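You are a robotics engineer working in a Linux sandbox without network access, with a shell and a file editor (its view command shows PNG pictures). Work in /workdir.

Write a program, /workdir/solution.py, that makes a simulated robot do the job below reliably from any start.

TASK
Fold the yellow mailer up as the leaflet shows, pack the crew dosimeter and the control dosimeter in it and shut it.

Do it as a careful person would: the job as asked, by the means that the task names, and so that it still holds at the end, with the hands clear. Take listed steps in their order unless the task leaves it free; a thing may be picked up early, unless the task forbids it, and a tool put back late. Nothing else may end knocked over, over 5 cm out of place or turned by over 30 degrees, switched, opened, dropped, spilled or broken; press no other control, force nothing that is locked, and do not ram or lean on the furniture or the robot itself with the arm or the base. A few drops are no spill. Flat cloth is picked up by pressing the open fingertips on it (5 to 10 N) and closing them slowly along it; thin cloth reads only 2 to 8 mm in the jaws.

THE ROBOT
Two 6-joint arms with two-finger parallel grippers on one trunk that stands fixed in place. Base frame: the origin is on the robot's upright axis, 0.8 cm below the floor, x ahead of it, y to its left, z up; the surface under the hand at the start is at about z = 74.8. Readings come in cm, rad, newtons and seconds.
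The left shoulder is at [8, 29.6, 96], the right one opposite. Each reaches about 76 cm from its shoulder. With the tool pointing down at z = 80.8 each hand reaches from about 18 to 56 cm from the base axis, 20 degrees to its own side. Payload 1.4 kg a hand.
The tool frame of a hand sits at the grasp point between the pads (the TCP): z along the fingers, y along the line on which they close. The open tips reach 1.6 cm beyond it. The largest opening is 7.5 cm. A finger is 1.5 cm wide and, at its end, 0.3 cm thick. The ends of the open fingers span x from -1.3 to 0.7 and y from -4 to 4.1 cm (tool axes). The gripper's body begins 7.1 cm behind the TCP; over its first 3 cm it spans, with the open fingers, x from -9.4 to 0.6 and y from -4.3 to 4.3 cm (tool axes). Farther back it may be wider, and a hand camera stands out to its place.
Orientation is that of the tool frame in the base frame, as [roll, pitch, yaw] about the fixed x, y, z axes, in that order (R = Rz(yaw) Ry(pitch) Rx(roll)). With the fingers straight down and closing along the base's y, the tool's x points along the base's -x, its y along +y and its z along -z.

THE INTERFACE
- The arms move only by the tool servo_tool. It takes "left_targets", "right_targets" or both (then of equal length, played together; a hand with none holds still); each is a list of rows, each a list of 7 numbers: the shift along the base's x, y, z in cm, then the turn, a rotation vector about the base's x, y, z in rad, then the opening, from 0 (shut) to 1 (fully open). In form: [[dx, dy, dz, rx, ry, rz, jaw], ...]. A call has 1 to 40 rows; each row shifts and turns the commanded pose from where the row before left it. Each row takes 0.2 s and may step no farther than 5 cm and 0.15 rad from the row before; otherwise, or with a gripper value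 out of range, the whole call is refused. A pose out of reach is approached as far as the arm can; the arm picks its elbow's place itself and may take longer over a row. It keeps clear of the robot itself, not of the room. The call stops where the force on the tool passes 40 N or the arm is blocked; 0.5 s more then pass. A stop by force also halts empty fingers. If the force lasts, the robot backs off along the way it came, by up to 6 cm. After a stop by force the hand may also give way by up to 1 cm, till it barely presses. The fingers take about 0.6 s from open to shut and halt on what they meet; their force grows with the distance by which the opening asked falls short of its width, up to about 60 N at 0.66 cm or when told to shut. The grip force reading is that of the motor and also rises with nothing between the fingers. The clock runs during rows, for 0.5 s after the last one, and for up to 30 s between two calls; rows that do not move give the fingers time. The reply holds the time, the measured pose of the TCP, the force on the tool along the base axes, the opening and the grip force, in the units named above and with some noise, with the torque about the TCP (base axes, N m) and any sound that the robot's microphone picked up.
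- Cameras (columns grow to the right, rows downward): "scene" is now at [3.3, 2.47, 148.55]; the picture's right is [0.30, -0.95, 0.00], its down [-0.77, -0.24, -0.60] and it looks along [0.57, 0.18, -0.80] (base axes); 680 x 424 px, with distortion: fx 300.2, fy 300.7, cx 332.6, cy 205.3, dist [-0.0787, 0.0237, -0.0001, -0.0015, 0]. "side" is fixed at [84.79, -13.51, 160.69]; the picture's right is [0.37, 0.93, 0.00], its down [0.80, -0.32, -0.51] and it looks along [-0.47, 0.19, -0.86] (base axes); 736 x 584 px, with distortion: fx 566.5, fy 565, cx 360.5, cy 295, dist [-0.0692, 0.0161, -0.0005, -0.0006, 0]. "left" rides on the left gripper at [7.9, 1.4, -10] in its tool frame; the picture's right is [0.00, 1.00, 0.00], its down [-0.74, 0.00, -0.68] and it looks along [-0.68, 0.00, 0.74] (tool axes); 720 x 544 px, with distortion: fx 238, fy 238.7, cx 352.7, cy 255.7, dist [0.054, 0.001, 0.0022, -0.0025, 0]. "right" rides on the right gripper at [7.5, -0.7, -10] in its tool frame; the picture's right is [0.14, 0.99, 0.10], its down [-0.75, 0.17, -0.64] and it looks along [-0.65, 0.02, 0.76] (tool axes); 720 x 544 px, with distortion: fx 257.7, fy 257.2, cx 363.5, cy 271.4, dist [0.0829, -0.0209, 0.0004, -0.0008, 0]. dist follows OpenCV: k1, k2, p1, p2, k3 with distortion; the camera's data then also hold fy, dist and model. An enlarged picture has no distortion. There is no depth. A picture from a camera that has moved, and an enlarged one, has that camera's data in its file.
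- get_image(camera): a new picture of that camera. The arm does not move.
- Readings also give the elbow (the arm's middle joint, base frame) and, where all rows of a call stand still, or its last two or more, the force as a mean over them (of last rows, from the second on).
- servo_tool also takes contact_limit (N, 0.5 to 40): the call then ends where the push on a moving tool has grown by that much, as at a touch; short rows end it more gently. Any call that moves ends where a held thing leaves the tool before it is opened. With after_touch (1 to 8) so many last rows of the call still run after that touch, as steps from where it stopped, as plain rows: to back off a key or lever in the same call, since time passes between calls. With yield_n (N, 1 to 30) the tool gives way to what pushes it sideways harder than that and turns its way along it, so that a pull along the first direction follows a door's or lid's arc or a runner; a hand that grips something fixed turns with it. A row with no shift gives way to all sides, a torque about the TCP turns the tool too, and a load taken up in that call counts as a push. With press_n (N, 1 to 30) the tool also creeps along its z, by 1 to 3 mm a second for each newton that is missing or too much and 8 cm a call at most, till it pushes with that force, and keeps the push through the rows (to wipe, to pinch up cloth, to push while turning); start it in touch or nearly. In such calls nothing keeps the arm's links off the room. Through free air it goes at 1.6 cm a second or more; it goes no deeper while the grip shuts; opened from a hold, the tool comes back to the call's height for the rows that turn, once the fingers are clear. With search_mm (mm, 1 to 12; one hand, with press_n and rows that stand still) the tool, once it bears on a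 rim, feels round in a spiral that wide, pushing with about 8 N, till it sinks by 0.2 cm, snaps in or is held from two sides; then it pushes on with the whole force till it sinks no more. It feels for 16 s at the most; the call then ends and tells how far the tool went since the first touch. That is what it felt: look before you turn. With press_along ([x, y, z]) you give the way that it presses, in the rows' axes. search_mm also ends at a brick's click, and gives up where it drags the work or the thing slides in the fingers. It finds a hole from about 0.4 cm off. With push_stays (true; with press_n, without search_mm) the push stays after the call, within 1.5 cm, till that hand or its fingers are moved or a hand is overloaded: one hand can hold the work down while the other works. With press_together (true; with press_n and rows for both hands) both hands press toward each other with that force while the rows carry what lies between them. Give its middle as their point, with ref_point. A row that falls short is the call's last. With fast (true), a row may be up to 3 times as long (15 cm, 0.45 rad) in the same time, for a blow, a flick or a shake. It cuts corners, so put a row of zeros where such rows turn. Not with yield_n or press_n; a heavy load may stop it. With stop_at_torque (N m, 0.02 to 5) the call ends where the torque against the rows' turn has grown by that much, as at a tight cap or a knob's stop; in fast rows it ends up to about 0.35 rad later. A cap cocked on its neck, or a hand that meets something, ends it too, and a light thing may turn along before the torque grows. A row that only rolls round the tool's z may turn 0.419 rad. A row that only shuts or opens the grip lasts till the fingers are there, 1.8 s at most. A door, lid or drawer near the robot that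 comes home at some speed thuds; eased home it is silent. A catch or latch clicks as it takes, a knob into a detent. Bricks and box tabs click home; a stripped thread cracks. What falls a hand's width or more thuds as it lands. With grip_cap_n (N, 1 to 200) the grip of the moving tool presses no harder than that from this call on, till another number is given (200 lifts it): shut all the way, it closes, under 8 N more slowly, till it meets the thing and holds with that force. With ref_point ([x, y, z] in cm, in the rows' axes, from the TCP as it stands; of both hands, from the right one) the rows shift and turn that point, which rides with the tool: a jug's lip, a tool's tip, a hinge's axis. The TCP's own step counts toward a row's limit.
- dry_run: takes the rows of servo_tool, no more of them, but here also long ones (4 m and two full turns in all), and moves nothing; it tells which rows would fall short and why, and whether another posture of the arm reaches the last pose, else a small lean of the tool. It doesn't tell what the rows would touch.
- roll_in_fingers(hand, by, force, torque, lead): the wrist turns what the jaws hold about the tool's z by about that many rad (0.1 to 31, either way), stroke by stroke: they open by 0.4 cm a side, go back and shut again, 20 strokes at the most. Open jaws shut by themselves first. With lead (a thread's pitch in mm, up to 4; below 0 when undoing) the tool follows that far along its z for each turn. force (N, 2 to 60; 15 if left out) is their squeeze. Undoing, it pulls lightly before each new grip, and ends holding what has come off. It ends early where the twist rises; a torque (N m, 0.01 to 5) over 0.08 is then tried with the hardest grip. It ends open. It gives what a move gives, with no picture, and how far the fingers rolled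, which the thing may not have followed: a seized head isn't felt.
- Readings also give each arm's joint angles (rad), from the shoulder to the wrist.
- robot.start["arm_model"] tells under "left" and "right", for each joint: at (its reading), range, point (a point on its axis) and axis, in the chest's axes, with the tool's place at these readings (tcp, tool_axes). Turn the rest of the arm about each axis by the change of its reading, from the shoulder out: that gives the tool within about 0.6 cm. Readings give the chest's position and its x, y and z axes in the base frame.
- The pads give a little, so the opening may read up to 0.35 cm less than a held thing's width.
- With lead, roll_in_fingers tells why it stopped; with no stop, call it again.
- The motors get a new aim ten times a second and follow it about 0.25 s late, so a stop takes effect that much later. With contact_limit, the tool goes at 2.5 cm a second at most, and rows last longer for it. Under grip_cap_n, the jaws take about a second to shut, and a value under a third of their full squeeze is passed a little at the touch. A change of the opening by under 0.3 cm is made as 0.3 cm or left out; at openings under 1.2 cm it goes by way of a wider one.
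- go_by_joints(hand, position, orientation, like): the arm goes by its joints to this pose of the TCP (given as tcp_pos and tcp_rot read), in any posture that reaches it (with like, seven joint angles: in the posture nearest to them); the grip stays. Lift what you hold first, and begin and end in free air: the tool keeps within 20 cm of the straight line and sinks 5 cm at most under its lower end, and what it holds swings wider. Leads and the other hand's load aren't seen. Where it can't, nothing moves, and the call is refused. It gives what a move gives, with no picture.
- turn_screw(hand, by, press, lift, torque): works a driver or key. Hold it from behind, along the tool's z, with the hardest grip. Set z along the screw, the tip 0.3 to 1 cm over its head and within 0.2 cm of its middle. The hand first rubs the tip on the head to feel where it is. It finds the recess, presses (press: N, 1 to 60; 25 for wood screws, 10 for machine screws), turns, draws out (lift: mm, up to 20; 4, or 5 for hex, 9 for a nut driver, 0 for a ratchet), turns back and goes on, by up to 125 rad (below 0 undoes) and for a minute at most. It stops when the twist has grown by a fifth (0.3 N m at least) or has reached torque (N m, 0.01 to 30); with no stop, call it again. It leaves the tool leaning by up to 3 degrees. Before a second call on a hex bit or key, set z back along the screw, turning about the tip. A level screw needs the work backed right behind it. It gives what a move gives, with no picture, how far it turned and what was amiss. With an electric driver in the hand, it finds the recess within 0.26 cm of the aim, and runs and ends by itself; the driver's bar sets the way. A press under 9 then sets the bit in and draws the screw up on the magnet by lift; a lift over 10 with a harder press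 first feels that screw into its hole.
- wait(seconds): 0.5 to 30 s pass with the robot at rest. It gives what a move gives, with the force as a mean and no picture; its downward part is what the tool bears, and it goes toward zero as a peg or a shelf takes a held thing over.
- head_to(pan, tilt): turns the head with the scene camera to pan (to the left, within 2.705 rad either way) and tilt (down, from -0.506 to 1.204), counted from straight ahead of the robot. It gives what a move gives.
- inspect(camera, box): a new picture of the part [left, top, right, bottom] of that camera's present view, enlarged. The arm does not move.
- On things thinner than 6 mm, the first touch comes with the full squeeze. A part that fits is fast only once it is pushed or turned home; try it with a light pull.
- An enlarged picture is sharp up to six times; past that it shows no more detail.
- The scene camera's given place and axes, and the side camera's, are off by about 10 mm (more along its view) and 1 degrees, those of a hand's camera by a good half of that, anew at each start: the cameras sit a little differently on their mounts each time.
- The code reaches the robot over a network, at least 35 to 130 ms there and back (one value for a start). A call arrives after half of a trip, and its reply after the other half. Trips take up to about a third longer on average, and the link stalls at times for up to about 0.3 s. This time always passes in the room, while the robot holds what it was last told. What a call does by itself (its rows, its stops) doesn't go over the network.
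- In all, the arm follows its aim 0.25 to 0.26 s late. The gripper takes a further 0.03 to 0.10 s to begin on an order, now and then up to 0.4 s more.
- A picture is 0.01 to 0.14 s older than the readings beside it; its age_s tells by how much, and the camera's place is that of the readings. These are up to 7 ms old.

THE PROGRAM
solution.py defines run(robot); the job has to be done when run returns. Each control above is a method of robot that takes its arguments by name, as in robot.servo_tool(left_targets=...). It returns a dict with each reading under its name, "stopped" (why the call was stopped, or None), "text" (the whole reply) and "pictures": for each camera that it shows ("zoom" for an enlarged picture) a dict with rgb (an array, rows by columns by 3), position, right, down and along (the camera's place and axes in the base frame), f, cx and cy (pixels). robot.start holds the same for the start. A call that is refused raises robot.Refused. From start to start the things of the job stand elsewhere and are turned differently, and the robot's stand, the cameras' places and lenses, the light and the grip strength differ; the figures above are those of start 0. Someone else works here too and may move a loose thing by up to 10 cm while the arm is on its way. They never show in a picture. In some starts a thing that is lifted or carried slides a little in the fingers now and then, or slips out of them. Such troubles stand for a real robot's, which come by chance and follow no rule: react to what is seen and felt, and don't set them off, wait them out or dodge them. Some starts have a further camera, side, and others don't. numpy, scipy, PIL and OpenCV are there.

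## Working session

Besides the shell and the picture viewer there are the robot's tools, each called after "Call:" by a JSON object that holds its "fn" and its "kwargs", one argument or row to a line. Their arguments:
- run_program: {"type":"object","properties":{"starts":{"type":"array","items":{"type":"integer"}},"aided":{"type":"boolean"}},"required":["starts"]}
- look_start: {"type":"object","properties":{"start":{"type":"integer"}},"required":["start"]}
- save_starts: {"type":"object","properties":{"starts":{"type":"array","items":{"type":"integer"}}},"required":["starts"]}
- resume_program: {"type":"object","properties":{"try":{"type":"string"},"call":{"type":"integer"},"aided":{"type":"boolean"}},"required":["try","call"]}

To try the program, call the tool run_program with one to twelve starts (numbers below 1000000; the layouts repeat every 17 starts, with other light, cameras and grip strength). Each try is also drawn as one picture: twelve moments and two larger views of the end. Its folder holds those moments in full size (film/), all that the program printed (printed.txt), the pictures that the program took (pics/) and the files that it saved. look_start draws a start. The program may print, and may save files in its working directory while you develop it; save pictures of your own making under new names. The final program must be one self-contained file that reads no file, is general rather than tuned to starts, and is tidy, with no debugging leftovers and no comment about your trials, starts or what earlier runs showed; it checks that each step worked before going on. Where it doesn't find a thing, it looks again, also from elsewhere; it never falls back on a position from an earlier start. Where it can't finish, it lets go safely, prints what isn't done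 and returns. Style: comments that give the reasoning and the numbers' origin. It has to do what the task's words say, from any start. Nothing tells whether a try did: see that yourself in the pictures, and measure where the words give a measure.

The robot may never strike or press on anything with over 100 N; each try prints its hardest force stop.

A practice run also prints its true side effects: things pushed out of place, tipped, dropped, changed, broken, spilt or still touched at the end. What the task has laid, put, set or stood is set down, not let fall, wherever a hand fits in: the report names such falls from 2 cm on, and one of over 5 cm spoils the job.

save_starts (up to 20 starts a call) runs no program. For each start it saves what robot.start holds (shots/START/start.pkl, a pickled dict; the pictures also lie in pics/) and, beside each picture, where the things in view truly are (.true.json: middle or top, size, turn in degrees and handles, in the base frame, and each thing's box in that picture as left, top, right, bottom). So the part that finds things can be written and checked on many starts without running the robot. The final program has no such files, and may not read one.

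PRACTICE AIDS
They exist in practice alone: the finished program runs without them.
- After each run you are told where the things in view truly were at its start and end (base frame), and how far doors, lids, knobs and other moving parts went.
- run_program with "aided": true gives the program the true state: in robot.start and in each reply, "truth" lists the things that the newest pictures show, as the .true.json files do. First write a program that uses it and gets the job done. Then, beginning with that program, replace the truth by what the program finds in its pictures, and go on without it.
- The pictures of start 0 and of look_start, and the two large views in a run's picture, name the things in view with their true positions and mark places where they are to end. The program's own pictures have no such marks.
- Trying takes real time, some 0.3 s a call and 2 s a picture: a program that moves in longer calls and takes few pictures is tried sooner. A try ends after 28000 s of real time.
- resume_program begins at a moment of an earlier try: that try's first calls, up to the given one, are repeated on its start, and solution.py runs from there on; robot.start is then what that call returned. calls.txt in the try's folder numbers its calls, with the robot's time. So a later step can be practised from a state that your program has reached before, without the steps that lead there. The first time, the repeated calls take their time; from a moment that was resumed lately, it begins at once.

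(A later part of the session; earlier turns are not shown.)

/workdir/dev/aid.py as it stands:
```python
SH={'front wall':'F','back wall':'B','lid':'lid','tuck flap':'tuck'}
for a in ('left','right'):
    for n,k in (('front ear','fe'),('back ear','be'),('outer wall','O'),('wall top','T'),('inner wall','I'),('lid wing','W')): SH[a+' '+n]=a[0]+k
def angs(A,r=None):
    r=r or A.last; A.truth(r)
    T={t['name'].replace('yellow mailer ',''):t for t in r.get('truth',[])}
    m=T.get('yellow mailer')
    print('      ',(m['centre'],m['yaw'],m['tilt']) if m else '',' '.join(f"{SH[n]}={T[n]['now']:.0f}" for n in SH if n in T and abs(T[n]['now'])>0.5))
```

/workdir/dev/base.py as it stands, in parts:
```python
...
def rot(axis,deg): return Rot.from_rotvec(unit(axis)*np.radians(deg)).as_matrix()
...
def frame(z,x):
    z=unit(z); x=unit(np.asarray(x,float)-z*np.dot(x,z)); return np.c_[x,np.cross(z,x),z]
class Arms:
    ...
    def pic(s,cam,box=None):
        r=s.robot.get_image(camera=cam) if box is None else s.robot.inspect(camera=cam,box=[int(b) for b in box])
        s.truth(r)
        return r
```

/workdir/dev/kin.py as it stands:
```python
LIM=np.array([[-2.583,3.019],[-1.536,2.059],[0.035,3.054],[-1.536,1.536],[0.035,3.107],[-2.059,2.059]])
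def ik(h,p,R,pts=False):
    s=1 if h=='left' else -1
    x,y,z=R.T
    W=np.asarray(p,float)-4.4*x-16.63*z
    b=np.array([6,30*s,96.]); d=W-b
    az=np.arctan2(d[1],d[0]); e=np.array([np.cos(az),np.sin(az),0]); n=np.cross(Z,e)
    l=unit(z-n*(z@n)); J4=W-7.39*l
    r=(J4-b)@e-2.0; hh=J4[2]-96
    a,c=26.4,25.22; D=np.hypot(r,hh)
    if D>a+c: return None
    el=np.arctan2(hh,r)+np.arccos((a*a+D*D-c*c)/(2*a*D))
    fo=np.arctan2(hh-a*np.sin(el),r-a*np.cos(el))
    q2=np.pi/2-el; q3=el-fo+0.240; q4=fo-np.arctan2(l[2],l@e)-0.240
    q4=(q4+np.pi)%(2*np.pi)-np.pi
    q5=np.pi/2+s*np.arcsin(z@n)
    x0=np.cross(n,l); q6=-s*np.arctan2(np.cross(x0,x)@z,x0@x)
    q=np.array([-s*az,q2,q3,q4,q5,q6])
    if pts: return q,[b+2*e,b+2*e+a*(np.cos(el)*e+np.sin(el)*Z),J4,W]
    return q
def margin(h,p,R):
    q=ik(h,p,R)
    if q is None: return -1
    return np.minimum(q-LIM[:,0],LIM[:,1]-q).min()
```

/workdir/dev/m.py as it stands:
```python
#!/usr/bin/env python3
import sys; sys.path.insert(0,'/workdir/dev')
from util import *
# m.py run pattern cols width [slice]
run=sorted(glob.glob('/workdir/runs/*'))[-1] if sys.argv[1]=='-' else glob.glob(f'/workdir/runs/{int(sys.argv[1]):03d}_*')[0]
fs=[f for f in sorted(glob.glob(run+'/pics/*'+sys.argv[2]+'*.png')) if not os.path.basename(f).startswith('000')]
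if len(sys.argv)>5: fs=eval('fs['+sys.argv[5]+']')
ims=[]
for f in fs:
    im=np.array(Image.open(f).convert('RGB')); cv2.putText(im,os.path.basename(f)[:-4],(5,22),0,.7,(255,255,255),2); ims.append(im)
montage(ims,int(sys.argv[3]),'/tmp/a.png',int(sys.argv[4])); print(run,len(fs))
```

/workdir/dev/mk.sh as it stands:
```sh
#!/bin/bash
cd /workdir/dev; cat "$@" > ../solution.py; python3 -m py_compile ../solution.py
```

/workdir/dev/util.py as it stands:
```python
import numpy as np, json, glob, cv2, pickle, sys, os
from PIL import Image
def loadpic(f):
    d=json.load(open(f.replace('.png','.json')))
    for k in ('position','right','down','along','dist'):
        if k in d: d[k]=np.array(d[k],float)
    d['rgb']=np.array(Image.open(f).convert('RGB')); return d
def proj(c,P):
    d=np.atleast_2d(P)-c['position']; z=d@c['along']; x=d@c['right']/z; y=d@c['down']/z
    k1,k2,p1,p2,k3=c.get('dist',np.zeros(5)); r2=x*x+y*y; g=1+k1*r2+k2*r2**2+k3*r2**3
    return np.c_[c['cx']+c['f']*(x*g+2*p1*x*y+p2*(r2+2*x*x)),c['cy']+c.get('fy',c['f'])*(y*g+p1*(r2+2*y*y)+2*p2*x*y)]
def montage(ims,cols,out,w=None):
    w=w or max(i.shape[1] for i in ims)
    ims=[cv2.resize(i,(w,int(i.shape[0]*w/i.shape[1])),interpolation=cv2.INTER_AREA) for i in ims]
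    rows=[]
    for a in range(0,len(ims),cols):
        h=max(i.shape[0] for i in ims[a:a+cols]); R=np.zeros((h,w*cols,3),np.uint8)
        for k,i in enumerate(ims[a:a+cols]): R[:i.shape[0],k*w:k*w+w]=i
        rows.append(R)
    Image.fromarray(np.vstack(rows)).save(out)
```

Call:
{"fn": "run_program", "kwargs": {
  "starts": [2],
  "aided": true
}}

```text
start 2: the program ran to its end; ended at 78 s after 52 calls; force stops 0; side effects: cm box is still touched; picture: runs/009_start2/film.png
truly, at the start (base frame, cm): yellow mailer middle [41.5, 1.8, 74.5], turned -86.0 degrees; crew dosimeter middle [55.3, 28.2, 75.4], turned -135.0 degrees; yellow mailer inside top [42.0, 1.9, 74.6], turned -86.0 degrees; control dosimeter middle [35.5, -31.3, 75.4], turned 84.0 degrees; yellow mailer right front ear middle [33.3, -9.5, 74.5], turned to -0.0 degrees (shut 90.0, open 0.0); yellow mailer right wall top middle [42.4, -11.8, 74.5], turned to 0.0 degrees (shut 90.0, open 0.0); yellow mailer right outer wall middle [42.2, -9.0, 74.5], turned to 0.0 degrees (shut 90.0, open 0.0); yellow mailer right inner wall middle [42.6, -14.6, 74.5], turned to 0.0 degrees (shut 90.0, open 0.0); yellow mailer front wall middle [32.5, 1.3, 74.5], turned to 0.0 degrees (shut 90.0, open 0.0); yellow mailer right back ear middle [51.1, -8.4, 74.5], turned to 0.0 degrees (shut 90.0, open 0.0); yellow mailer left front ear middle [32.0, 12.0, 74.5], turned to -0.0 degrees (shut 90.0, open 0.0); yellow mailer back wall middle [50.6, 2.4, 74.5], turned to -0.0 degrees (shut 90.0, open 0.0); yellow mailer left outer wall middle [40.8, 12.6, 74.5], turned to 0.0 degrees (shut 90.0, open 0.0); yellow mailer left wall top middle [40.7, 15.5, 74.5], turned to 0.0 degrees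 (shut 90.0, open 0.0); yellow mailer right lid wing middle [60.4, -6.3, 74.5], turned to 0.0 degrees (shut 90.0, open 0.0); yellow mailer left back ear middle [49.7, 13.2, 74.5], turned to 0.0 degrees (shut 90.0, open 0.0)
truly, at the end (base frame, cm): yellow mailer middle [41.6, 1.8, 74.5], turned -86.0 degrees; crew dosimeter middle [55.3, 28.2, 75.4], turned -135.0 degrees; yellow mailer inside top [42.0, 1.8, 74.6], turned -86.0 degrees; control dosimeter middle [35.5, -31.3, 75.4], turned 84.0 degrees; yellow mailer right inner wall middle [42.6, -14.6, 74.6], turned to 1.0 degrees (shut 90.0, open 0.0); yellow mailer left outer wall middle [40.9, 12.6, 74.5], turned to 0.0 degrees (shut 90.0, open 0.0); yellow mailer right wall top middle [42.4, -11.9, 74.5], turned to 0.9 degrees (shut 90.0, open 0.0); yellow mailer left wall top middle [40.7, 15.4, 74.5], turned to -0.0 degrees (shut 90.0, open 0.0); yellow mailer right outer wall middle [42.2, -9.0, 74.5], turned to -0.0 degrees (shut 90.0, open 0.0); yellow mailer back wall middle [50.6, 2.3, 74.5], turned to 0.0 degrees (shut 90.0, open 0.0); yellow mailer front wall middle [32.6, 1.2, 74.5], turned to 0.0 degrees (shut 90.0, open 0.0); yellow mailer left back ear middle [49.8, 13.1, 74.5], turned to 0.0 degrees (shut 90.0, open 0.0); yellow mailer left front ear middle [32.0, 12.0, 74.5], turned to 0.0 degrees (shut 90.0, open 0.0); yellow mailer left inner wall middle [40.5, 18.2, 74.5], turned to -0.0 degrees (shut 90.0, open 0.0); yellow mailer right back ear middle [51.1, -8.4, 74.5], turned to 0.0 degrees (shut 90.0, open 0.0); yellow mailer right front ear middle [33.4, -9.6, 74.5], turned to 0.0 degrees (shut 90.0, open 0.0)
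truly, parts that move: yellow mailer right front ear turns from 90 (shut) to 0 (open) degrees: -0 at the start, -0 to -0 on the way, 0 at the end; yellow mailer right wall top turns from 90 (shut) to 0 (open) degrees: 0 at the start, -0.1 to 4 on the way, 0.9 at the end; yellow mailer right outer wall turns from 90 (shut) to 0 (open) degrees: 0 at the start, 0 to 2.8 on the way, -0 at the end; yellow mailer right inner wall turns from 90 (shut) to 0 (open) degrees: 0 at the start, 0 to 4.1 on the way, 1 at the end; yellow mailer front wall turns from 90 (shut) to 0 (open) degrees: 0 at the start, 0 to 0 on the way, 0 at the end; yellow mailer right back ear turns from 90 (shut) to 0 (open) degrees: 0 at the start, 0 to 0 on the way, 0 at the end; yellow mailer left front ear turns from 90 (shut) to 0 (open) degrees: -0 at the start, -0 to -0 on the way, 0 at the end; yellow mailer back wall turns from 90 (shut) to 0 (open) degrees: -0 at the start, -0 to -0 on the way, 0 at the end
  76.99] e[ 0.72 -2.02  0.44] a[-1.2  0.2 -2.1] F[0.8, -9.8, 4.5] g3.81
       ([41.6, 1.8, 74.5], -86.0, 0) 
52.2 16.3 0.7 | r [ 43.33 -16.66  77.1 ] e[ 0.68 -1.97 -0.45] a[-2.7 -0.4 -1.6] F[1.6, -7.3, -0.6] g3.83
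       ([41.6, 1.8, 74.5], -86.0, 0) 
53.6 16.3 1.4 | r [ 43.27 -16.64  77.25] e[ 0.62 -1.95 -1.  ] a[-3.2 -0.5 -1.5] F[0.3, -6.4, -0.2] g3.84
       ([41.6, 1.8, 74.5], -86.0, 0) rT=1 rI=1
54.8 16.3 2 | r [ 43.3  -16.6   77.92] e[ 0.65 -1.91 -0.93] a[-3.3 -0.5 -1.3] F[0.8, -7.1, 0.0] g3.83
       ([41.6, 1.8, 74.5], -86.0, 0) rT=4 rI=4
56.4  | r [ 42.94 -19.65  79.13] e[-0.04 -0.27 -0.22] a[-1.8  0.2  0.3] F[-1.7, 0.2, 0.4] g3.81
       ([41.6, 1.8, 74.5], -86.0, 0) rT=1 rI=1
VARIANT 15 0.5 20
58.4  | r [ 42.17 -17.34  80.21] e[ 0.03 -0.04 -0.1 ] a[ 0.3  0.7 -0.1] F[-0.8, 0.6, 0.7] g3.81
       ([41.6, 1.8, 74.5], -86.0, 0) rT=1 rI=1
61.3  | r [ 42.15 -15.2   76.78] e[ 0.3  -2.08  0.77] a[-4.3 -0.2 -1.5] F[-0.8, -4.9, 7.5] g3.83
       ([41.6, 1.8, 74.5], -86.0, 0) rT=1 rI=1
63.0 16.3 0.7 | r [ 42.07 -14.89  76.87] e[ 0.22 -1.77 -0.14] a[-3.5  0.  -1. ] F[0.4, -3.5, 0.7] g3.83
       ([41.6, 1.8, 74.5], -86.0, 0) rT=1 rI=1
64.4 16.3 1.4 | r [ 42.1  -14.9   76.99] e[ 0.25 -1.78 -0.72] a[-3.5  0.  -1. ] F[0.2, -3.7, -1.2] g3.83
       ([41.6, 1.8, 74.5], -86.0, 0) rT=1 rI=1
65.6 16.3 2 | r [ 42.1  -14.87  77.62] e[ 0.25 -1.75 -0.69] a[-3.6  0.  -1.1] F[0.4, -3.1, 0.3] g3.83
       ([41.6, 1.8, 74.5], -86.0, 0) rO=3 rT=2 rI=2
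67.1  | r [ 42.32 -17.81  78.63] e[ 0.15 -0.01 -0.18] a[-0.3  0.3 -0.1] F[-0.7, 1.0, 0.1] g3.81
       ([41.6, 1.8, 74.5], -86.0, 0) rT=1 rI=1
VARIANT 15 0.5 -20
68.9  | r [ 43.73 -17.15  80.44] e[0.2  0.06 0.13] a[-0.3 -0.4 -0.1] F[-3.7, -0.1, 0.6] g3.81
       ([41.6, 1.8, 74.5], -86.0, 0) rT=1 rI=1
71.9  | r [ 43.55 -14.93  76.34] e[ 0.32 -1.91  0.33] a[-2.2 -0.   0.2] F[-1.6, -4.9, 2.0] g3.84
       ([41.6, 1.8, 74.5], -86.0, 0) rT=1 rI=1
73.5 16.3 0.7 | r [ 43.5  -14.93  76.62] e[ 0.27 -1.91 -0.39] a[-2.7  0.1  0.5] F[1.7, -3.9, -0.3] g3.83
       ([41.6, 1.8, 74.5], -86.0, 0) rT=1 rI=1
75.0 16.3 1.4 | r [ 43.27 -13.44  77.32] e[ 0.04 -0.42 -0.39] a[-1.2  0.1  0.7] F[3.3, 1.0, -0.5] g3.81
       ([41.6, 1.8, 74.5], -86.0, 0) rT=1 rI=1
76.2 16.3 2 | r [ 43.33 -13.29  77.82] e[ 0.1  -0.27 -0.49] a[-0.9  0.   0.4] F[2.2, 1.4, 0.0] g3.81
       ([41.6, 1.8, 74.5], -86.0, 0) rT=1 rI=1
77.8  | r [ 43.58 -17.55  78.56] e[ 0.02  0.16 -0.25] a[ 0.1  0.4 -0.2] F[4.6, 0.5, -1.1] g3.81
       ([41.6, 1.8, 74.5], -86.0, 0) rT=1 rI=1
```

```bash
cd /workdir; head -62 $(ls -d runs/*|tail -1)/printed.txt | grep -v '0) $'; dev/m.py - '' 4 480
```

```text
4.2  | l [41.34  5.35 82.06] e[0.08 0.1  0.13] a[ 0.  -0.4 -0.1] F[-2.9, 2.3, 0.2] g0.0
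6.4  | l [41.44  5.26 76.14] e[0.18 0.01 3.71] a[-1.6  0.7  0.4] F[-2.1, 4.8, 14.5] g0.0
VARIANT 0 0 0
8.2  | r [ 42.73 -18.7   80.05] e[-0.2  -0.05  0.05] a[ 0.   0.2 -0.4] F[-0.5, 0.1, -0.3] g0.0
11.1  | r [ 42.96 -16.46  76.05] e[ 0.32 -2.    0.35] a[-3.  -0.3 -0.1] F[1.0, -5.0, 1.8] g0.0
12.8 16.3 0.7 | r [ 42.92 -16.52  76.13] e[ 0.28 -2.06 -0.57] a[-3.1 -0.1 -0.1] F[1.1, -4.2, 0.4] g0.0
14.2 16.3 1.4 | r [ 42.9  -16.46  76.91] e[ 0.26 -2.   -0.49] a[-3.1 -0.1 -0.1] F[0.6, -3.3, -0.2] g0.0
       ([41.5, 1.8, 74.5], -86.0, 0) rO=2 rT=3 rI=3
15.4 16.3 2 | r [ 42.51 -15.07  77.5 ] e[-0.13 -0.61 -0.5 ] a[-1.2  0.3  0.5] F[-1.0, -0.9, 0.0] g0.0
       ([41.5, 1.8, 74.5], -86.0, 0) rT=1 rI=1
16.9  | r [ 42.92 -19.43  78.29] e[-0.04 -0.28 -0.21] a[-1.1  0.3 -0.3] F[1.5, 0.9, 0.7] g0.0
       ([41.5, 1.8, 74.5], -86.0, 0) rT=1 rI=1
VARIANT 3 0.5 0
17.7  | r [ 42.73 -17.18  79.76] e[-0.08 -0.31 -0.34] a[-0.3  0.4 -0.1] F[-0.2, 0.0, -0.7] g3.81
       ([41.5, 1.8, 74.5], -86.0, 0) rT=1 rI=1
20.7  | r [ 42.58 -13.5   76.21] e[ 0.07 -0.82  0.41] a[-1.8 -0.4  0.1] F[-2.6, -2.2, 2.6] g3.83
22.4 16.3 0.7 | r [ 42.59 -13.25  76.52] e[ 0.08 -0.57 -0.28] a[-1.1 -0.2  0.1] F[1.4, 0.5, -1.8] g3.81
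23.7 16.3 1.4 | r [ 42.61 -13.33  77.11] e[ 0.1  -0.65 -0.39] a[-1.2  0.  -0.1] F[2.9, 1.1, -1.2] g3.81
24.9 16.3 2 | r [ 42.53 -13.17  77.67] e[ 0.02 -0.49 -0.43] a[-1.2  0.1 -0.1] F[0.3, -0.7, 0.0] g3.81
26.5  | r [ 42.81 -17.65  78.34] e[-0.03 -0.29 -0.26] a[-1.   0.3 -0.2] F[1.9, 0.4, 0.1] g3.81
VARIANT 15 0.5 0
27.5  | r [ 42.78 -17.37  80.18] e[-0.05 -0.11 -0.25] a[-0.2  0.5 -0.2] F[-1.9, -0.1, 0.2] g3.81
30.5  | r [ 42.93 -14.89  76.45] e[ 0.39 -1.82  0.32] a[-2.7 -0.8 -0.6] F[-0.2, -4.3, 4.0] g3.83
32.1 16.3 0.7 | r [ 42.33 -13.73  76.87] e[-0.21 -0.66 -0.26] a[-1.5  0.3  0.4] F[-0.2, 0.3, 0.0] g3.81
33.5 16.3 1.4 | r [ 42.63 -13.48  77.39] e[ 0.09 -0.41 -0.44] a[-1.1 -0.2  0.1] F[1.9, 0.3, -1.0] g3.81
34.7 16.3 2 | r [ 42.54 -13.55  77.98] e[ 0.   -0.48 -0.45] a[-1.1  0.  -0. ] F[2.3, 0.7, -0.5] g3.81
36.3  | r [ 43.04 -17.87  78.62] e[ 0.17 -0.11 -0.31] a[-0.5 -0.  -0.2] F[1.0, 0.2, -0.3] g3.81
VARIANT 30 0.5 0
37.4  | r [ 42.85 -17.85  80.58] e[-0.02 -0.02 -0.14] a[-0.3  0.5 -0. ] F[-2.6, 0.3, 1.1] g3.81
40.4  | r [ 43.27 -15.39  76.92] e[ 0.69 -1.75  0.5 ] a[-3.1 -0.6 -1. ] F[0.1, -3.6, 2.5] g3.83
42.1 16.3 0.7 | r [ 42.96 -14.4   77.24] e[ 0.38 -0.76 -0.18] a[-1.7 -0.5  0.1] F[0.6, 0.3, -0.1] g3.81
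43.4 16.3 1.4 | r [ 42.73 -13.98  77.73] e[ 0.15 -0.34 -0.39] a[-1.1 -0.1  0.1] F[1.4, 0.5, -0.2] g3.81
44.6 16.3 2 | r [ 42.61 -14.03  78.11] e[ 0.03 -0.39 -0.61] a[-1.2  0.2 -0. ] F[0.2, 0.3, -0.4] g3.81
46.2  | r [ 42.76 -18.43  78.71] e[-0.15 -0.1  -0.51] a[-0.7  0.8 -0.1] F[0.1, 0.7, -0.2] g3.81
VARIANT 55 0.5 0
47.6  | r [ 43.06 -18.91  80.98] e[ 0.11 -0.03  0.13] a[-0.4 -0.  -0. ] F[-2.0, 1.1, 1.5] g3.81
50.6  | r [ 43.37 -16.71  76.99] e[ 0.72 -2.02  0.44] a[-1.2  0.2 -2.1] F[0.8, -9.8, 4.5] g3.81
52.2 16.3 0.7 | r [ 43.33 -16.66  77.1 ] e[ 0.68 -1.97 -0.45] a[-2.7 -0.4 -1.6] F[1.6, -7.3, -0.6] g3.83
/workdir/runs/009_start2 7
```

View /tmp/a.png

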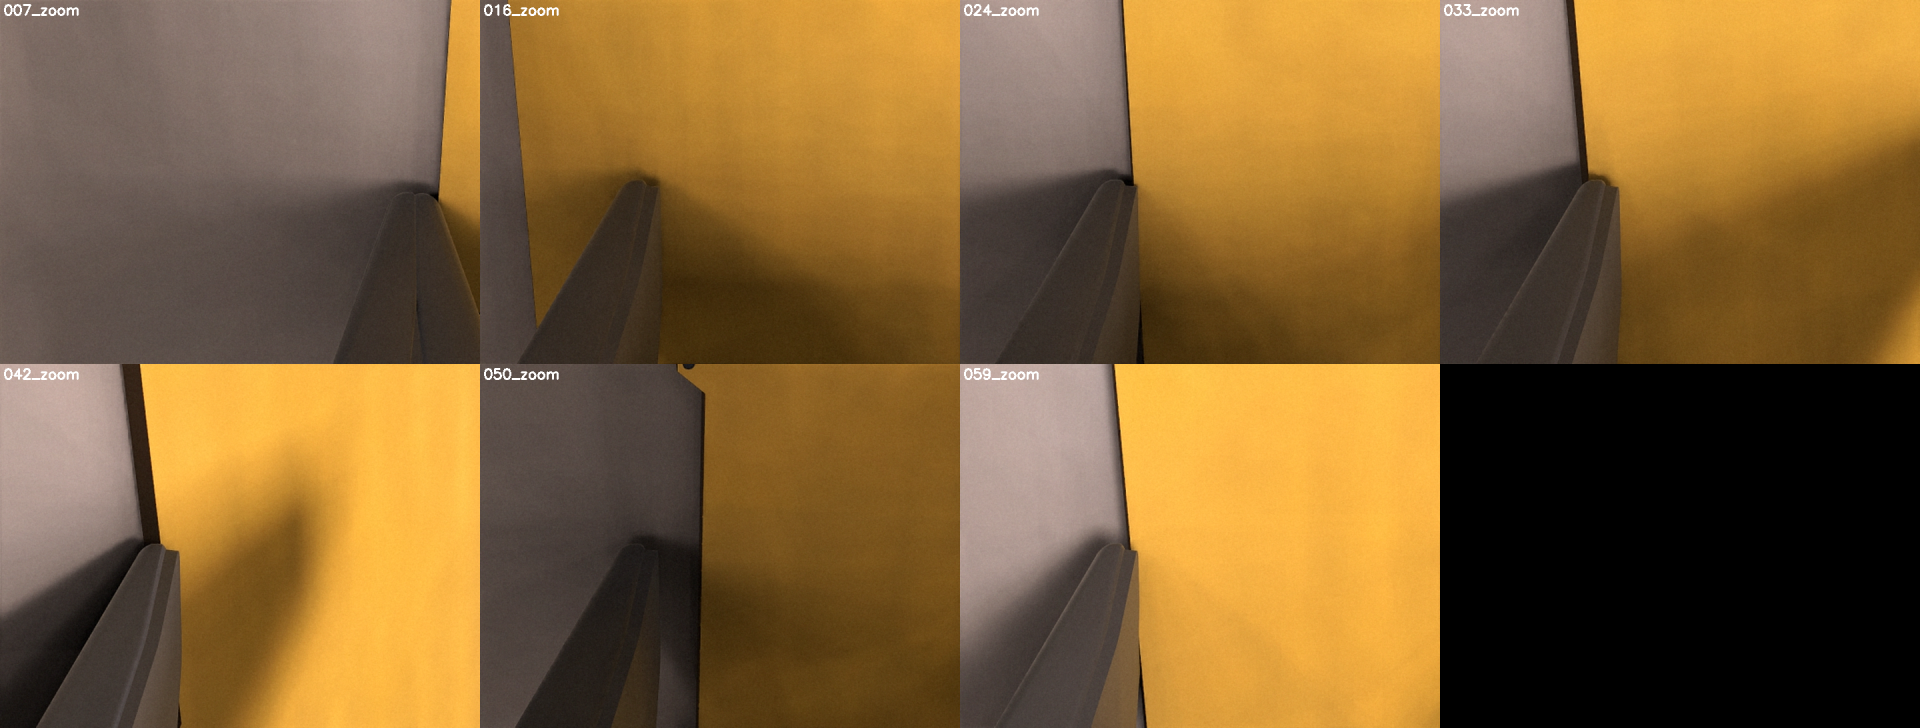

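```bash
cd /workdir/dev; cat > e2.py <<'E'
def run(robot):
    A=Arms(robot); robot.head_to(pan=0,tilt=1.1)
    c=np.array([41.5,1.8,74.4]); M=rot(Z,-86); P=lambda x,y,z: c+M@[x,y,z]
    def T(x,y,z,R,j=0): return (P(x,y,z)-1.6*R[:,2]+R[:,1]*j*3.75,R,j)
    def go(**k): s=A.go(**k); angs(A); return s
    def shot(): angs(A,A.pic('scene',[240,110,480,260]))
    RL=M@frame([.3,0,-1],[0,-1,0])
    go(left=T(-3,-4,6,RL,0),speed=20)
    go(left=T(-3,-4,-3.5,RL),speed=6)
    c[:2]=A.T['yellow mailer']['centre'][:2]
    j=1
    RR=M@rot(X,20)@frame([-np.tan(np.radians(35)),0,-1],[0,-1,0])
    y=-1
    go(right=T(20.5,y,4,RR,j),speed=20)
    go(right=[T(20.5,y,-.3,RR,j),T(16.5,y,-.3,RR,j)],speed=4)
    for x,z in ((16.5,2),(16.2,3.5),(15.5,4.5),(14,5),(12.5,4.5),(11,4),(10,4)):
        go(right=T(x,y,z,RR,j),speed=2,tag=f'{x} {z}')
    shot()
    go(right=T(20,y,2.5,RR,j),speed=5)
    shot()
    angs(A,robot.wait(seconds=4))
    j=0
    RR=M@frame([-np.tan(np.radians(60)),0,-1],[0,-1,0])
    go(right=T(20,y,.8,RR,j),speed=5)
    for x,z in ((10,3),(8.2,3.5),(6.8,3.5),(5.5,3)):
        go(right=[T(12,y,1,RR,j),T(x,y,z,RR,j)],speed=6,tag=f'{x} {z}')
        go(right=T(14,y,1,RR,j),speed=6)
    shot()
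    for i in range(3): angs(A,robot.wait(seconds=6))
E
./mk.sh base.py kin.py aid.py e2.py
```

```text
(no output)
```

Call:
{"fn": "run_program", "kwargs": {
  "starts": [2],
  "aided": true
}}

```text
start 2: the program ran to its end; ended at 66 s after 29 calls; force stops 0; side effects: cm box is still touched; picture: runs/010_start2/film.png
truly, at the start (base frame, cm): yellow mailer middle [41.5, 1.8, 74.5], turned -86.0 degrees; crew dosimeter middle [55.3, 28.2, 75.4], turned -135.0 degrees; yellow mailer inside top [42.0, 1.9, 74.6], turned -86.0 degrees; control dosimeter middle [35.5, -31.3, 75.4], turned 84.0 degrees; yellow mailer right front ear middle [33.3, -9.5, 74.5], turned to -0.0 degrees (shut 90.0, open 0.0); yellow mailer right wall top middle [42.4, -11.8, 74.5], turned to 0.0 degrees (shut 90.0, open 0.0); yellow mailer right outer wall middle [42.2, -9.0, 74.5], turned to 0.0 degrees (shut 90.0, open 0.0); yellow mailer right inner wall middle [42.6, -14.6, 74.5], turned to 0.0 degrees (shut 90.0, open 0.0); yellow mailer front wall middle [32.5, 1.3, 74.5], turned to 0.0 degrees (shut 90.0, open 0.0); yellow mailer right back ear middle [51.1, -8.4, 74.5], turned to 0.0 degrees (shut 90.0, open 0.0); yellow mailer left front ear middle [32.0, 12.0, 74.5], turned to -0.0 degrees (shut 90.0, open 0.0); yellow mailer back wall middle [50.6, 2.4, 74.5], turned to -0.0 degrees (shut 90.0, open 0.0); yellow mailer left outer wall middle [40.8, 12.6, 74.5], turned to 0.0 degrees (shut 90.0, open 0.0); yellow mailer left wall top middle [40.7, 15.5, 74.5], turned to 0.0 degrees (shut 90.0, open 0.0); yellow mailer right lid wing middle [60.4, -6.3, 74.5], turned to 0.0 degrees (shut 90.0, open 0.0); yellow mailer left back ear middle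 [49.7, 13.2, 74.5], turned to 0.0 degrees (shut 90.0, open 0.0)
truly, at the end (base frame, cm): yellow mailer middle [41.6, 1.8, 74.5], turned -86.0 degrees; crew dosimeter middle [55.3, 28.2, 75.4], turned -135.0 degrees; yellow mailer inside top [42.0, 1.8, 74.6], turned -86.0 degrees; control dosimeter middle [35.5, -31.3, 75.4], turned 84.0 degrees; yellow mailer right inner wall middle [42.6, -14.6, 74.5], turned to 0.0 degrees (shut 90.0, open 0.0); yellow mailer right wall top middle [42.4, -11.9, 74.5], turned to -0.0 degrees (shut 90.0, open 0.0); yellow mailer right outer wall middle [42.3, -9.0, 74.5], turned to 0.0 degrees (shut 90.0, open 0.0); yellow mailer front wall middle [32.5, 1.2, 74.5], turned to 0.0 degrees (shut 90.0, open 0.0); yellow mailer left outer wall middle [40.9, 12.5, 74.5], turned to 0.0 degrees (shut 90.0, open 0.0); yellow mailer left front ear middle [32.0, 11.9, 74.5], turned to 0.0 degrees (shut 90.0, open 0.0); yellow mailer right front ear middle [33.4, -9.6, 74.5], turned to 0.0 degrees (shut 90.0, open 0.0); yellow mailer left wall top middle [40.7, 15.4, 74.5], turned to -0.0 degrees (shut 90.0, open 0.0); yellow mailer right back ear middle [51.1, -8.4, 74.5], turned to 0.0 degrees (shut 90.0, open 0.0); yellow mailer left inner wall middle [40.5, 18.1, 74.5], turned to -0.0 degrees (shut 90.0, open 0.0); yellow mailer back wall middle [50.6, 2.3, 74.5], turned to -0.0 degrees (shut 90.0, open 0.0); yellow mailer left back ear middle [49.7, 13.1, 74.5], turned to 0.0 degrees (shut 90.0, open 0.0)
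truly, parts that move: yellow mailer right front ear turns from 90 (shut) to 0 (open) degrees: -0 at the start, -0 to -0 on the way, 0 at the end; yellow mailer right wall top turns from 90 (shut) to 0 (open) degrees: 0 at the start, 0 to 0 on the way, -0 at the end; yellow mailer right outer wall turns from 90 (shut) to 0 (open) degrees: 0 at the start, 0 to 0 on the way, 0 at the end; yellow mailer right inner wall turns from 90 (shut) to 0 (open) degrees: 0 at the start, 0 to 0 on the way, 0 at the end; yellow mailer front wall turns from 90 (shut) to 0 (open) degrees: 0 at the start, 0 to 0 on the way, 0 at the end; yellow mailer right back ear turns from 90 (shut) to 0 (open) degrees: 0 at the start, 0 to 0 on the way, 0 at the end; yellow mailer left front ear turns from 90 (shut) to 0 (open) degrees: -0 at the start, -0 to -0 on the way, 0 at the end; yellow mailer back wall turns from 90 (shut) to 0 (open) degrees: -0 at the start, -0 to -0 on the way, -0 at the end
0.5] F[0.4, -0.3, -1.3] g7.5
       ([41.5, 1.8, 74.5], -86.0, 0) 
14.2 16.2 3.5 | r [ 40.19 -12.7   80.63] e[-0.11 -0.34 -0.52] a[-0.8  0.3 -0.4] F[-1.9, 0.8, 0.1] g7.5
       ([41.5, 1.8, 74.5], -86.0, 0) 
15.6 15.5 4.5 | r [ 40.14 -11.87  81.7 ] e[-0.11 -0.2  -0.45] a[-0.5  0.3 -0.2] F[-1.2, -0.4, -0.1] g7.5
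       ([41.5, 1.8, 74.5], -86.0, 0) 
17.0 14 5 | r [ 39.89 -10.3   82.26] e[-0.26 -0.13 -0.39] a[-0.1  0.6  0.1] F[0.2, -0.3, -1.3] g7.5
       ([41.5, 1.8, 74.5], -86.0, 0) 
18.3 12.5 4.5 | r [39.86 -8.78 82.24] e[-0.18 -0.11  0.09] a[0.1 0.2 0.1] F[0.3, -1.0, 0.2] g7.5
       ([41.5, 1.8, 74.5], -86.0, 0) 
19.7 11 4 | r [39.55 -7.41 81.68] e[-0.39 -0.23  0.03] a[-0.   0.4  0.1] F[-1.3, 0.4, 0.7] g7.5
       ([41.5, 1.8, 74.5], -86.0, 0) 
20.9 10 4 | r [39.56 -6.39 81.77] e[-0.31 -0.21  0.12] a[-0.   0.3  0.2] F[-1.2, -0.3, -0.3] g7.5
       ([41.5, 1.8, 74.5], -86.0, 0) 
       ([41.5, 1.8, 74.5], -86.0, 0) 
23.8  | r [ 40.7  -16.24  80.31] e[ 0.13 -0.09  0.16] a[-0.2 -0.5 -0.2] F[2.1, 0.3, -0.7] g7.5
       ([41.5, 1.8, 74.5], -86.0, 0) 
       ([41.5, 1.8, 74.5], -86.0, 0) 
       ([41.5, 1.8, 74.5], -86.0, 0) 
30.2  | r [ 41.84 -19.69  76.14] e[-0.15 -0.09  0.14] a[-0.4 -0.3  0.1] F[-3.1, 0.7, 0.3] g0.0
       ([41.5, 1.8, 74.5], -86.0, 0) 
32.8 10 3 | r [41.05 -9.8  77.9 ] e[-0.25 -0.17 -0.3 ] a[ 0.2  0.6 -0. ] F[0.8, 0.2, -0.6] g0.0
       ([41.5, 1.8, 74.5], -86.0, 0) 
34.1  | r [ 41.45 -13.62  76.23] e[-0.13 -0.    0.03] a[-0.2 -0.  -0. ] F[-1.1, -0.7, 0.8] g0.0
       ([41.5, 1.8, 74.5], -86.0, 0) 
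35.9 8.2 3.5 | r [41.01 -7.97 78.44] e[-0.16 -0.14 -0.26] a[ 0.3  0.7 -0. ] F[0.1, -0.3, -0.2] g0.0
       ([41.5, 1.8, 74.5], -86.0, 0) 
37.7  | r [ 41.51 -13.67  76.14] e[-0.07 -0.05 -0.06] a[-0.4 -0.  -0. ] F[-1.0, 0.1, 0.2] g0.0
       ([41.5, 1.8, 74.5], -86.0, 0) 
39.7 6.8 3.5 | r [40.83 -6.55 78.44] e[-0.24 -0.11 -0.26] a[0.3 0.7 0.1] F[3.0, -1.3, -1.3] g0.0
       ([41.5, 1.8, 74.5], -86.0, 0) 
41.6  | r [ 41.46 -13.65  76.23] e[-0.12 -0.03  0.03] a[-0.4 -0.  -0. ] F[-2.0, 1.5, 1.6] g0.0
       ([41.5, 1.8, 74.5], -86.0, 0) 
43.8 5.5 3 | r [40.78 -5.22 77.86] e[-0.2  -0.08 -0.34] a[0.3 0.6 0. ] F[0.3, -0.6, -0.6] g0.0
       ([41.5, 1.8, 74.5], -86.0, 0) 
46.0  | r [ 41.39 -13.76  76.16] e[-0.19 -0.14 -0.04] a[-0.4 -0.  -0. ] F[-1.1, 1.1, -0.9] g0.0
       ([41.6, 1.8, 74.5], -86.0, 0) 
       ([41.6, 1.8, 74.5], -86.0, 0) 
       ([41.6, 1.8, 74.5], -86.0, 0) 
       ([41.6, 1.8, 74.5], -86.0, 0) 
       ([41.6, 1.8, 74.5], -86.0, 0)
```

```bash
cd /workdir; head -14 $(ls -d runs/*|tail -1)/printed.txt | grep -v '0) $'; dev/m.py - '' 3 600
```

```text
4.3  | l [37.38  5.15 82.08] e[0.11 0.18 0.15] a[ 0.  -0.2 -0.2] F[0.9, 0.7, -0.3] g0.0
6.5  | l [37.5   5.   76.16] e[0.23 0.03 3.73] a[-1.8  0.7  0.3] F[-2.8, 6.3, 18.2] g0.0
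8.3  | r [ 40.65 -16.56  81.84] e[0.05 0.09 0.19] a[-0.3 -0.1 -0.2] F[-0.7, 0.4, 1.0] g7.5
11.1  | r [ 41.08 -14.88  78.15] e[ 0.76 -2.22  0.8 ] a[-2.6  0.3 -3.4] F[-4.2, -11.4, 15.6] g7.5
12.8 16.5 2 | r [ 40.4  -13.07  79.15] e[ 0.08 -0.41 -0.5 ] a[-1.3 -0.1 -0.5] F[0.4, -0.3, -1.3] g7.5
14.2 16.2 3.5 | r [ 40.19 -12.7   80.63] e[-0.11 -0.34 -0.52] a[-0.8  0.3 -0.4] F[-1.9, 0.8, 0.1] g7.5
15.6 15.5 4.5 | r [ 40.14 -11.87  81.7 ] e[-0.11 -0.2  -0.45] a[-0.5  0.3 -0.2] F[-1.2, -0.4, -0.1] g7.5
/workdir/runs/010_start2 3
```

View /tmp/a.png

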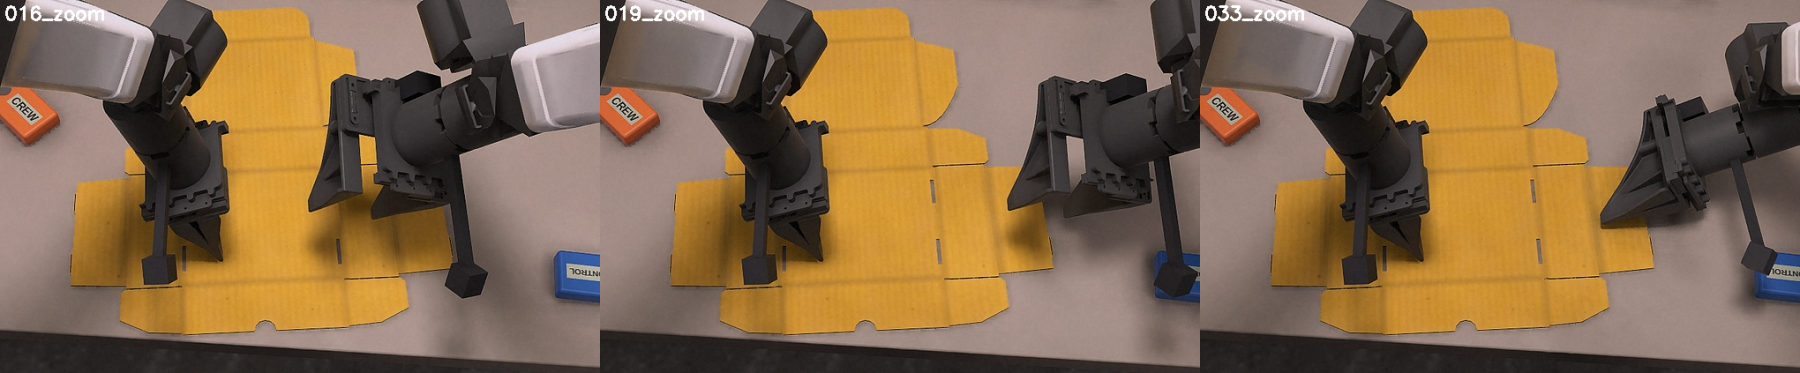

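```bash
cd /workdir/dev; cat > e2.py <<'E'
def run(robot):
    A=Arms(robot); robot.head_to(pan=0,tilt=1.1)
    c=np.array([41.5,1.8,74.4]); M=rot(Z,-86); P=lambda x,y,z: c+M@[x,y,z]
    def T(x,y,z,R,j=0): return (P(x,y,z)-1.6*R[:,2]+R[:,1]*j*3.75,R,j)
    def go(**k): s=A.go(**k); angs(A); return s
    def shot(): angs(A,A.pic('scene',[240,110,480,260]))
    RL=M@frame([.3,0,-1],[0,-1,0])
    go(left=T(-5,-2,6,RL,0),speed=20)
    go(left=T(-5,-2,-3.5,RL),speed=6)
    c[:2]=A.T['yellow mailer']['centre'][:2]
    j=1
    RR=M@frame([-np.tan(np.radians(58)),0,-1],[0,-1,0])
    y=0
    go(right=T(20.5,y,4,RR,j),speed=20)
    for k in range(4):
        go(right=[T(20,y,0,RR,j),T(16.5,y,-.2,RR,j),T(16.5,y,2.6,RR,j)],speed=5,tag='stroke')
        if A.T['right inner wall']['now']>2: break
        go(right=T(21,y,2.5,RR,j))
    go(right=T(21,y,2,RR,j))
    for x,z in ((17,3),(14,3),(11.5,3)):
        go(right=[T(20,y,0.2,RR,j),T(x,y,.2,RR,j),T(x,y,z,RR,j)],speed=6,tag=f'{x} {z}')
        go(right=T(21,y,1,RR,j))
        j=0
        go(right=T(21,y,1,RR,j))
    shot()
    for x,z in ((10,3.5),(8.2,3.5),(6.8,3.5),(5.5,3)):
        go(right=[T(12,y,1,RR,j),T(x,y,z,RR,j)],speed=6,tag=f'{x} {z}')
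        go(right=T(14,y,1,RR,j),speed=6)
    shot()
    for i in range(3): angs(A,robot.wait(seconds=6))
E
./mk.sh base.py kin.py aid.py e2.py
```

```text
(no output)
```

Call:
{"fn": "run_program", "kwargs": {
  "starts": [2],
  "aided": true
}}

```text
start 2: the program ran to its end; ended at 63 s after 28 calls; force stops 0; side effects: cm box is still touched; picture: runs/011_start2/film.png
truly, at the start (base frame, cm): yellow mailer middle [41.5, 1.8, 74.5], turned -86.0 degrees; crew dosimeter middle [55.3, 28.2, 75.4], turned -135.0 degrees; yellow mailer inside top [42.0, 1.9, 74.6], turned -86.0 degrees; control dosimeter middle [35.5, -31.3, 75.4], turned 84.0 degrees; yellow mailer right front ear middle [33.3, -9.5, 74.5], turned to -0.0 degrees (shut 90.0, open 0.0); yellow mailer right wall top middle [42.4, -11.8, 74.5], turned to 0.0 degrees (shut 90.0, open 0.0); yellow mailer right outer wall middle [42.2, -9.0, 74.5], turned to 0.0 degrees (shut 90.0, open 0.0); yellow mailer right inner wall middle [42.6, -14.6, 74.5], turned to 0.0 degrees (shut 90.0, open 0.0); yellow mailer front wall middle [32.5, 1.3, 74.5], turned to 0.0 degrees (shut 90.0, open 0.0); yellow mailer right back ear middle [51.1, -8.4, 74.5], turned to 0.0 degrees (shut 90.0, open 0.0); yellow mailer left front ear middle [32.0, 12.0, 74.5], turned to -0.0 degrees (shut 90.0, open 0.0); yellow mailer back wall middle [50.6, 2.4, 74.5], turned to -0.0 degrees (shut 90.0, open 0.0); yellow mailer left outer wall middle [40.8, 12.6, 74.5], turned to 0.0 degrees (shut 90.0, open 0.0); yellow mailer left wall top middle [40.7, 15.5, 74.5], turned to 0.0 degrees (shut 90.0, open 0.0); yellow mailer right lid wing middle [60.4, -6.3, 74.5], turned to 0.0 degrees (shut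 90.0, open 0.0); yellow mailer left back ear middle [49.7, 13.2, 74.5], turned to 0.0 degrees (shut 90.0, open 0.0)
truly, at the end (base frame, cm): yellow mailer middle [42.4, 4.3, 74.5], turned -77.0 degrees; crew dosimeter middle [55.3, 28.2, 75.4], turned -135.0 degrees; yellow mailer inside top [42.9, 4.4, 74.6], turned -77.0 degrees; control dosimeter middle [35.5, -31.3, 75.4], turned 84.0 degrees; yellow mailer right inner wall middle [46.2, -11.7, 74.6], turned to -0.7 degrees (shut 90.0, open 0.0); yellow mailer right wall top middle [45.5, -9.0, 74.6], turned to -0.9 degrees (shut 90.0, open 0.0); yellow mailer left outer wall middle [40.0, 14.8, 74.5], turned to 0.0 degrees (shut 90.0, open 0.0); yellow mailer right outer wall middle [44.9, -6.3, 74.6], turned to 0.8 degrees (shut 90.0, open 0.0); yellow mailer left wall top middle [39.3, 17.5, 74.5], turned to -0.0 degrees (shut 90.0, open 0.0); yellow mailer right front ear middle [36.2, -8.3, 74.5], turned to 0.1 degrees (shut 90.0, open 0.0); yellow mailer left front ear middle [31.3, 12.7, 74.5], turned to 0.1 degrees (shut 90.0, open 0.0); yellow mailer front wall middle [33.6, 2.2, 74.5], turned to 0.1 degrees (shut 90.0, open 0.0); yellow mailer left inner wall middle [38.7, 20.3, 74.5], turned to -0.0 degrees (shut 90.0, open 0.0); yellow mailer left back ear middle [48.6, 16.8, 74.5], turned to 0.0 degrees (shut 90.0, open 0.0); yellow mailer back wall middle [51.3, 6.3, 74.5], turned to 0.0 degrees (shut 90.0, open 0.0); yellow mailer right back ear middle [53.5, -4.2, 74.5], turned to 0.1 degrees (shut 90.0, open 0.0)
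truly, parts that move: yellow mailer right front ear turns from 90 (shut) to 0 (open) degrees: -0 at the start, -0 to 0.1 on the way, 0.1 at the end; yellow mailer right wall top turns from 90 (shut) to 0 (open) degrees: 0 at the start, -0.9 to 6.3 on the way, -0.9 at the end; yellow mailer right outer wall turns from 90 (shut) to 0 (open) degrees: 0 at the start, 0 to 5.8 on the way, 0.8 at the end; yellow mailer right inner wall turns from 90 (shut) to 0 (open) degrees: 0 at the start, -1.2 to 9.4 on the way, -0.7 at the end; yellow mailer front wall turns from 90 (shut) to 0 (open) degrees: 0 at the start, 0 to 0.1 on the way, 0.1 at the end; yellow mailer right back ear turns from 90 (shut) to 0 (open) degrees: 0 at the start, 0 to 0.1 on the way, 0.1 at the end; yellow mailer left front ear turns from 90 (shut) to 0 (open) degrees: -0 at the start, -0 to 0.1 on the way, 0.1 at the end; yellow mailer back wall turns from 90 (shut) to 0 (open) degrees: -0 at the start, -0 to -0 on the way, 0 at the end
7, 0.6] g7.5
       ([41.5, 1.8, 74.5], -86.0, 0) 
16.9  | r [ 43.11 -20.45  76.27] e[0.05 0.05 0.02] a[ 0.  -0.2 -0.2] F[-2.1, 1.1, -0.3] g0.0
       ([41.5, 1.8, 74.5], -86.0, 0) 
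19.4 14 3 | r [ 44.   -16.74  76.84] e[ 1.43 -3.22 -1.41] a[-5.8 -2.6 -2.7] F[3.0, -11.4, 1.9] g0.0
       ([41.9, 2.6, 74.5], -84.0, 0) rT=6 rI=7
20.6  | r [ 42.99 -20.88  76.06] e[-0.07 -0.38 -0.19] a[-1.7 -0.   0.2] F[-2.8, 1.2, 1.9] g0.0
       ([41.9, 2.6, 74.5], -84.0, 0) 
21.4  | r [ 43.04 -20.8   76.15] e[-0.02 -0.3  -0.1 ] a[-1.2  0.   0.1] F[0.2, 0.8, 0.5] g0.0
       ([41.9, 2.6, 74.5], -84.0, 0) 
24.6 11.5 3 | r [ 44.4  -15.21  76.61] e[ 2.   -4.18 -1.64] a[-6.6 -1.3 -5.2] F[2.7, -16.0, 2.2] g0.0
       ([42.2, 3.4, 74.5], -80.0, 0) rT=4 rI=6
25.9  | r [ 42.28 -19.76  76.14] e[-0.78  0.74 -0.11] a[-0.6  2.5  0.7] F[-2.5, 2.7, 0.9] g0.0
       ([41.9, 0.3, 74.5], -86.0, 0) rO=6 rT=-1 rI=-1
26.7  | r [ 42.3  -19.76  76.17] e[-0.76  0.74 -0.08] a[-0.5  2.4  0.7] F[-1.2, 3.6, -0.5] g0.0
       ([41.9, 0.3, 74.5], -86.0, 0) rO=6 rT=-1 rI=-1
       ([41.9, 0.3, 74.5], -86.0, 0) rO=6 rT=-1 rI=-1
29.6 10 3.5 | r [ 45.52 -14.58  77.14] e[ 3.23 -5.05 -1.61] a[-9.3 -3.8 -6.4] F[3.2, -17.0, 4.3] g0.0
       ([42.5, 3.5, 74.5], -77.0, 0) rT=6 rI=9
30.9  | r [ 45.16 -15.36  76.41] e[ 2.59 -1.84  0.16] a[-3.3 -3.9 -3.3] F[2.0, -5.1, 2.1] g0.0
       ([42.4, 3.5, 74.5], -78.0, 0) rT=4 rI=6
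32.7 8.2 3.5 | r [ 45.58 -13.72  76.  ] e[ 3.41 -5.99 -2.75] a[-11.4  -5.2  -6.4] F[4.4, -17.7, 2.3] g0.0
       ([42.4, 4.4, 74.5], -77.0, 0) 
34.5  | r [ 42.62 -13.55  76.13] e[ 0.05 -0.03 -0.12] a[-0.6 -0.2 -0.1] F[-1.1, 0.6, 1.1] g0.0
       ([42.4, 4.3, 74.5], -77.0, 0) rO=1 rT=-1 rI=-1
36.5 6.8 3.5 | r [42.   -6.26 78.43] e[-0.07  0.08 -0.32] a[ 0.3  0.6 -0. ] F[0.2, -0.6, -0.5] g0.0
       ([42.4, 4.3, 74.5], -77.0, 0) rO=1 rT=-1 rI=-1
38.4  | r [ 42.65 -13.46  76.23] e[ 0.08  0.06 -0.02] a[-0.4 -0.1 -0.1] F[-2.8, 0.9, 1.0] g0.0
       ([42.4, 4.3, 74.5], -77.0, 0) rO=1 rT=-1 rI=-1
40.6 5.5 3 | r [41.95 -5.1  77.85] e[-0.03 -0.06 -0.4 ] a[ 0.2  0.6 -0. ] F[0.4, -0.2, 0.1] g0.0
       ([42.4, 4.3, 74.5], -77.0, 0) rO=1 rT=-1 rI=-1
42.8  | r [ 42.61 -13.44  76.24] e[ 0.04  0.08 -0.01] a[-0.4 -0.1 -0.1] F[-1.0, 1.0, -0.5] g0.0
       ([42.4, 4.3, 74.5], -77.0, 0) rO=1 rT=-1 rI=-1
       ([42.4, 4.3, 74.5], -77.0, 0) rO=1 rT=-1 rI=-1
       ([42.4, 4.3, 74.5], -77.0, 0) rO=1 rT=-1 rI=-1
       ([42.4, 4.3, 74.5], -77.0, 0) rO=1 rT=-1 rI=-1
       ([42.4, 4.3, 74.5], -77.0, 0) rO=1 rT=-1 rI=-1
```

```bash
cd /workdir; head -20 $(ls -d runs/*|tail -1)/printed.txt | grep -v '0) $'; dev/m.py - '' 3 600
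```

```text
4.2  | l [39.14  7.18 82.04] e[0.02 0.07 0.11] a[ 0.3 -0.5 -0.2] F[-2.6, 2.1, 0.1] g0.0
6.4  | l [39.22  7.08 76.11] e[ 0.1  -0.03  3.68] a[-1.1  0.3  0.2] F[-2.9, 5.8, 17.6] g0.0
8.8  | r [ 42.9  -17.89  82.53] e[0.01 0.13 0.1 ] a[-0.5 -0.1 -0.1] F[-1.1, 1.1, 0.6] g7.5
11.7 stroke | r [ 43.06 -15.58  80.13] e[ 0.45 -1.55 -0.9 ] a[-2.9 -0.8 -1. ] F[0.9, -5.2, 0.9] g7.5
       ([41.5, 1.8, 74.5], -86.0, 0) rO=2 rT=6 rI=6
12.7  | r [ 42.79 -18.81  80.11] e[-0.13 -0.29 -0.32] a[-1.8 -0.1  0.4] F[-1.6, 0.6, 0.0] g7.5
14.9 17 3 | r [ 42.61 -14.64  80.82] e[-0.03 -0.11 -0.61] a[-1.2 -0.2  0.3] F[0.9, 0.6, -0.3] g7.5
15.9  | r [ 42.86 -18.54  79.34] e[-0.06 -0.02 -0.09] a[-0.8 -0.2  0.2] F[-1.7, 0.7, 0.6] g7.5
16.9  | r [ 43.11 -20.45  76.27] e[0.05 0.05 0.02] a[ 0.  -0.2 -0.2] F[-2.1, 1.1, -0.3] g0.0
19.4 14 3 | r [ 44.   -16.74  76.84] e[ 1.43 -3.22 -1.41] a[-5.8 -2.6 -2.7] F[3.0, -11.4, 1.9] g0.0
       ([41.9, 2.6, 74.5], -84.0, 0) rT=6 rI=7
20.6  | r [ 42.99 -20.88  76.06] e[-0.07 -0.38 -0.19] a[-1.7 -0.   0.2] F[-2.8, 1.2, 1.9] g0.0
/workdir/runs/011_start2 2
```

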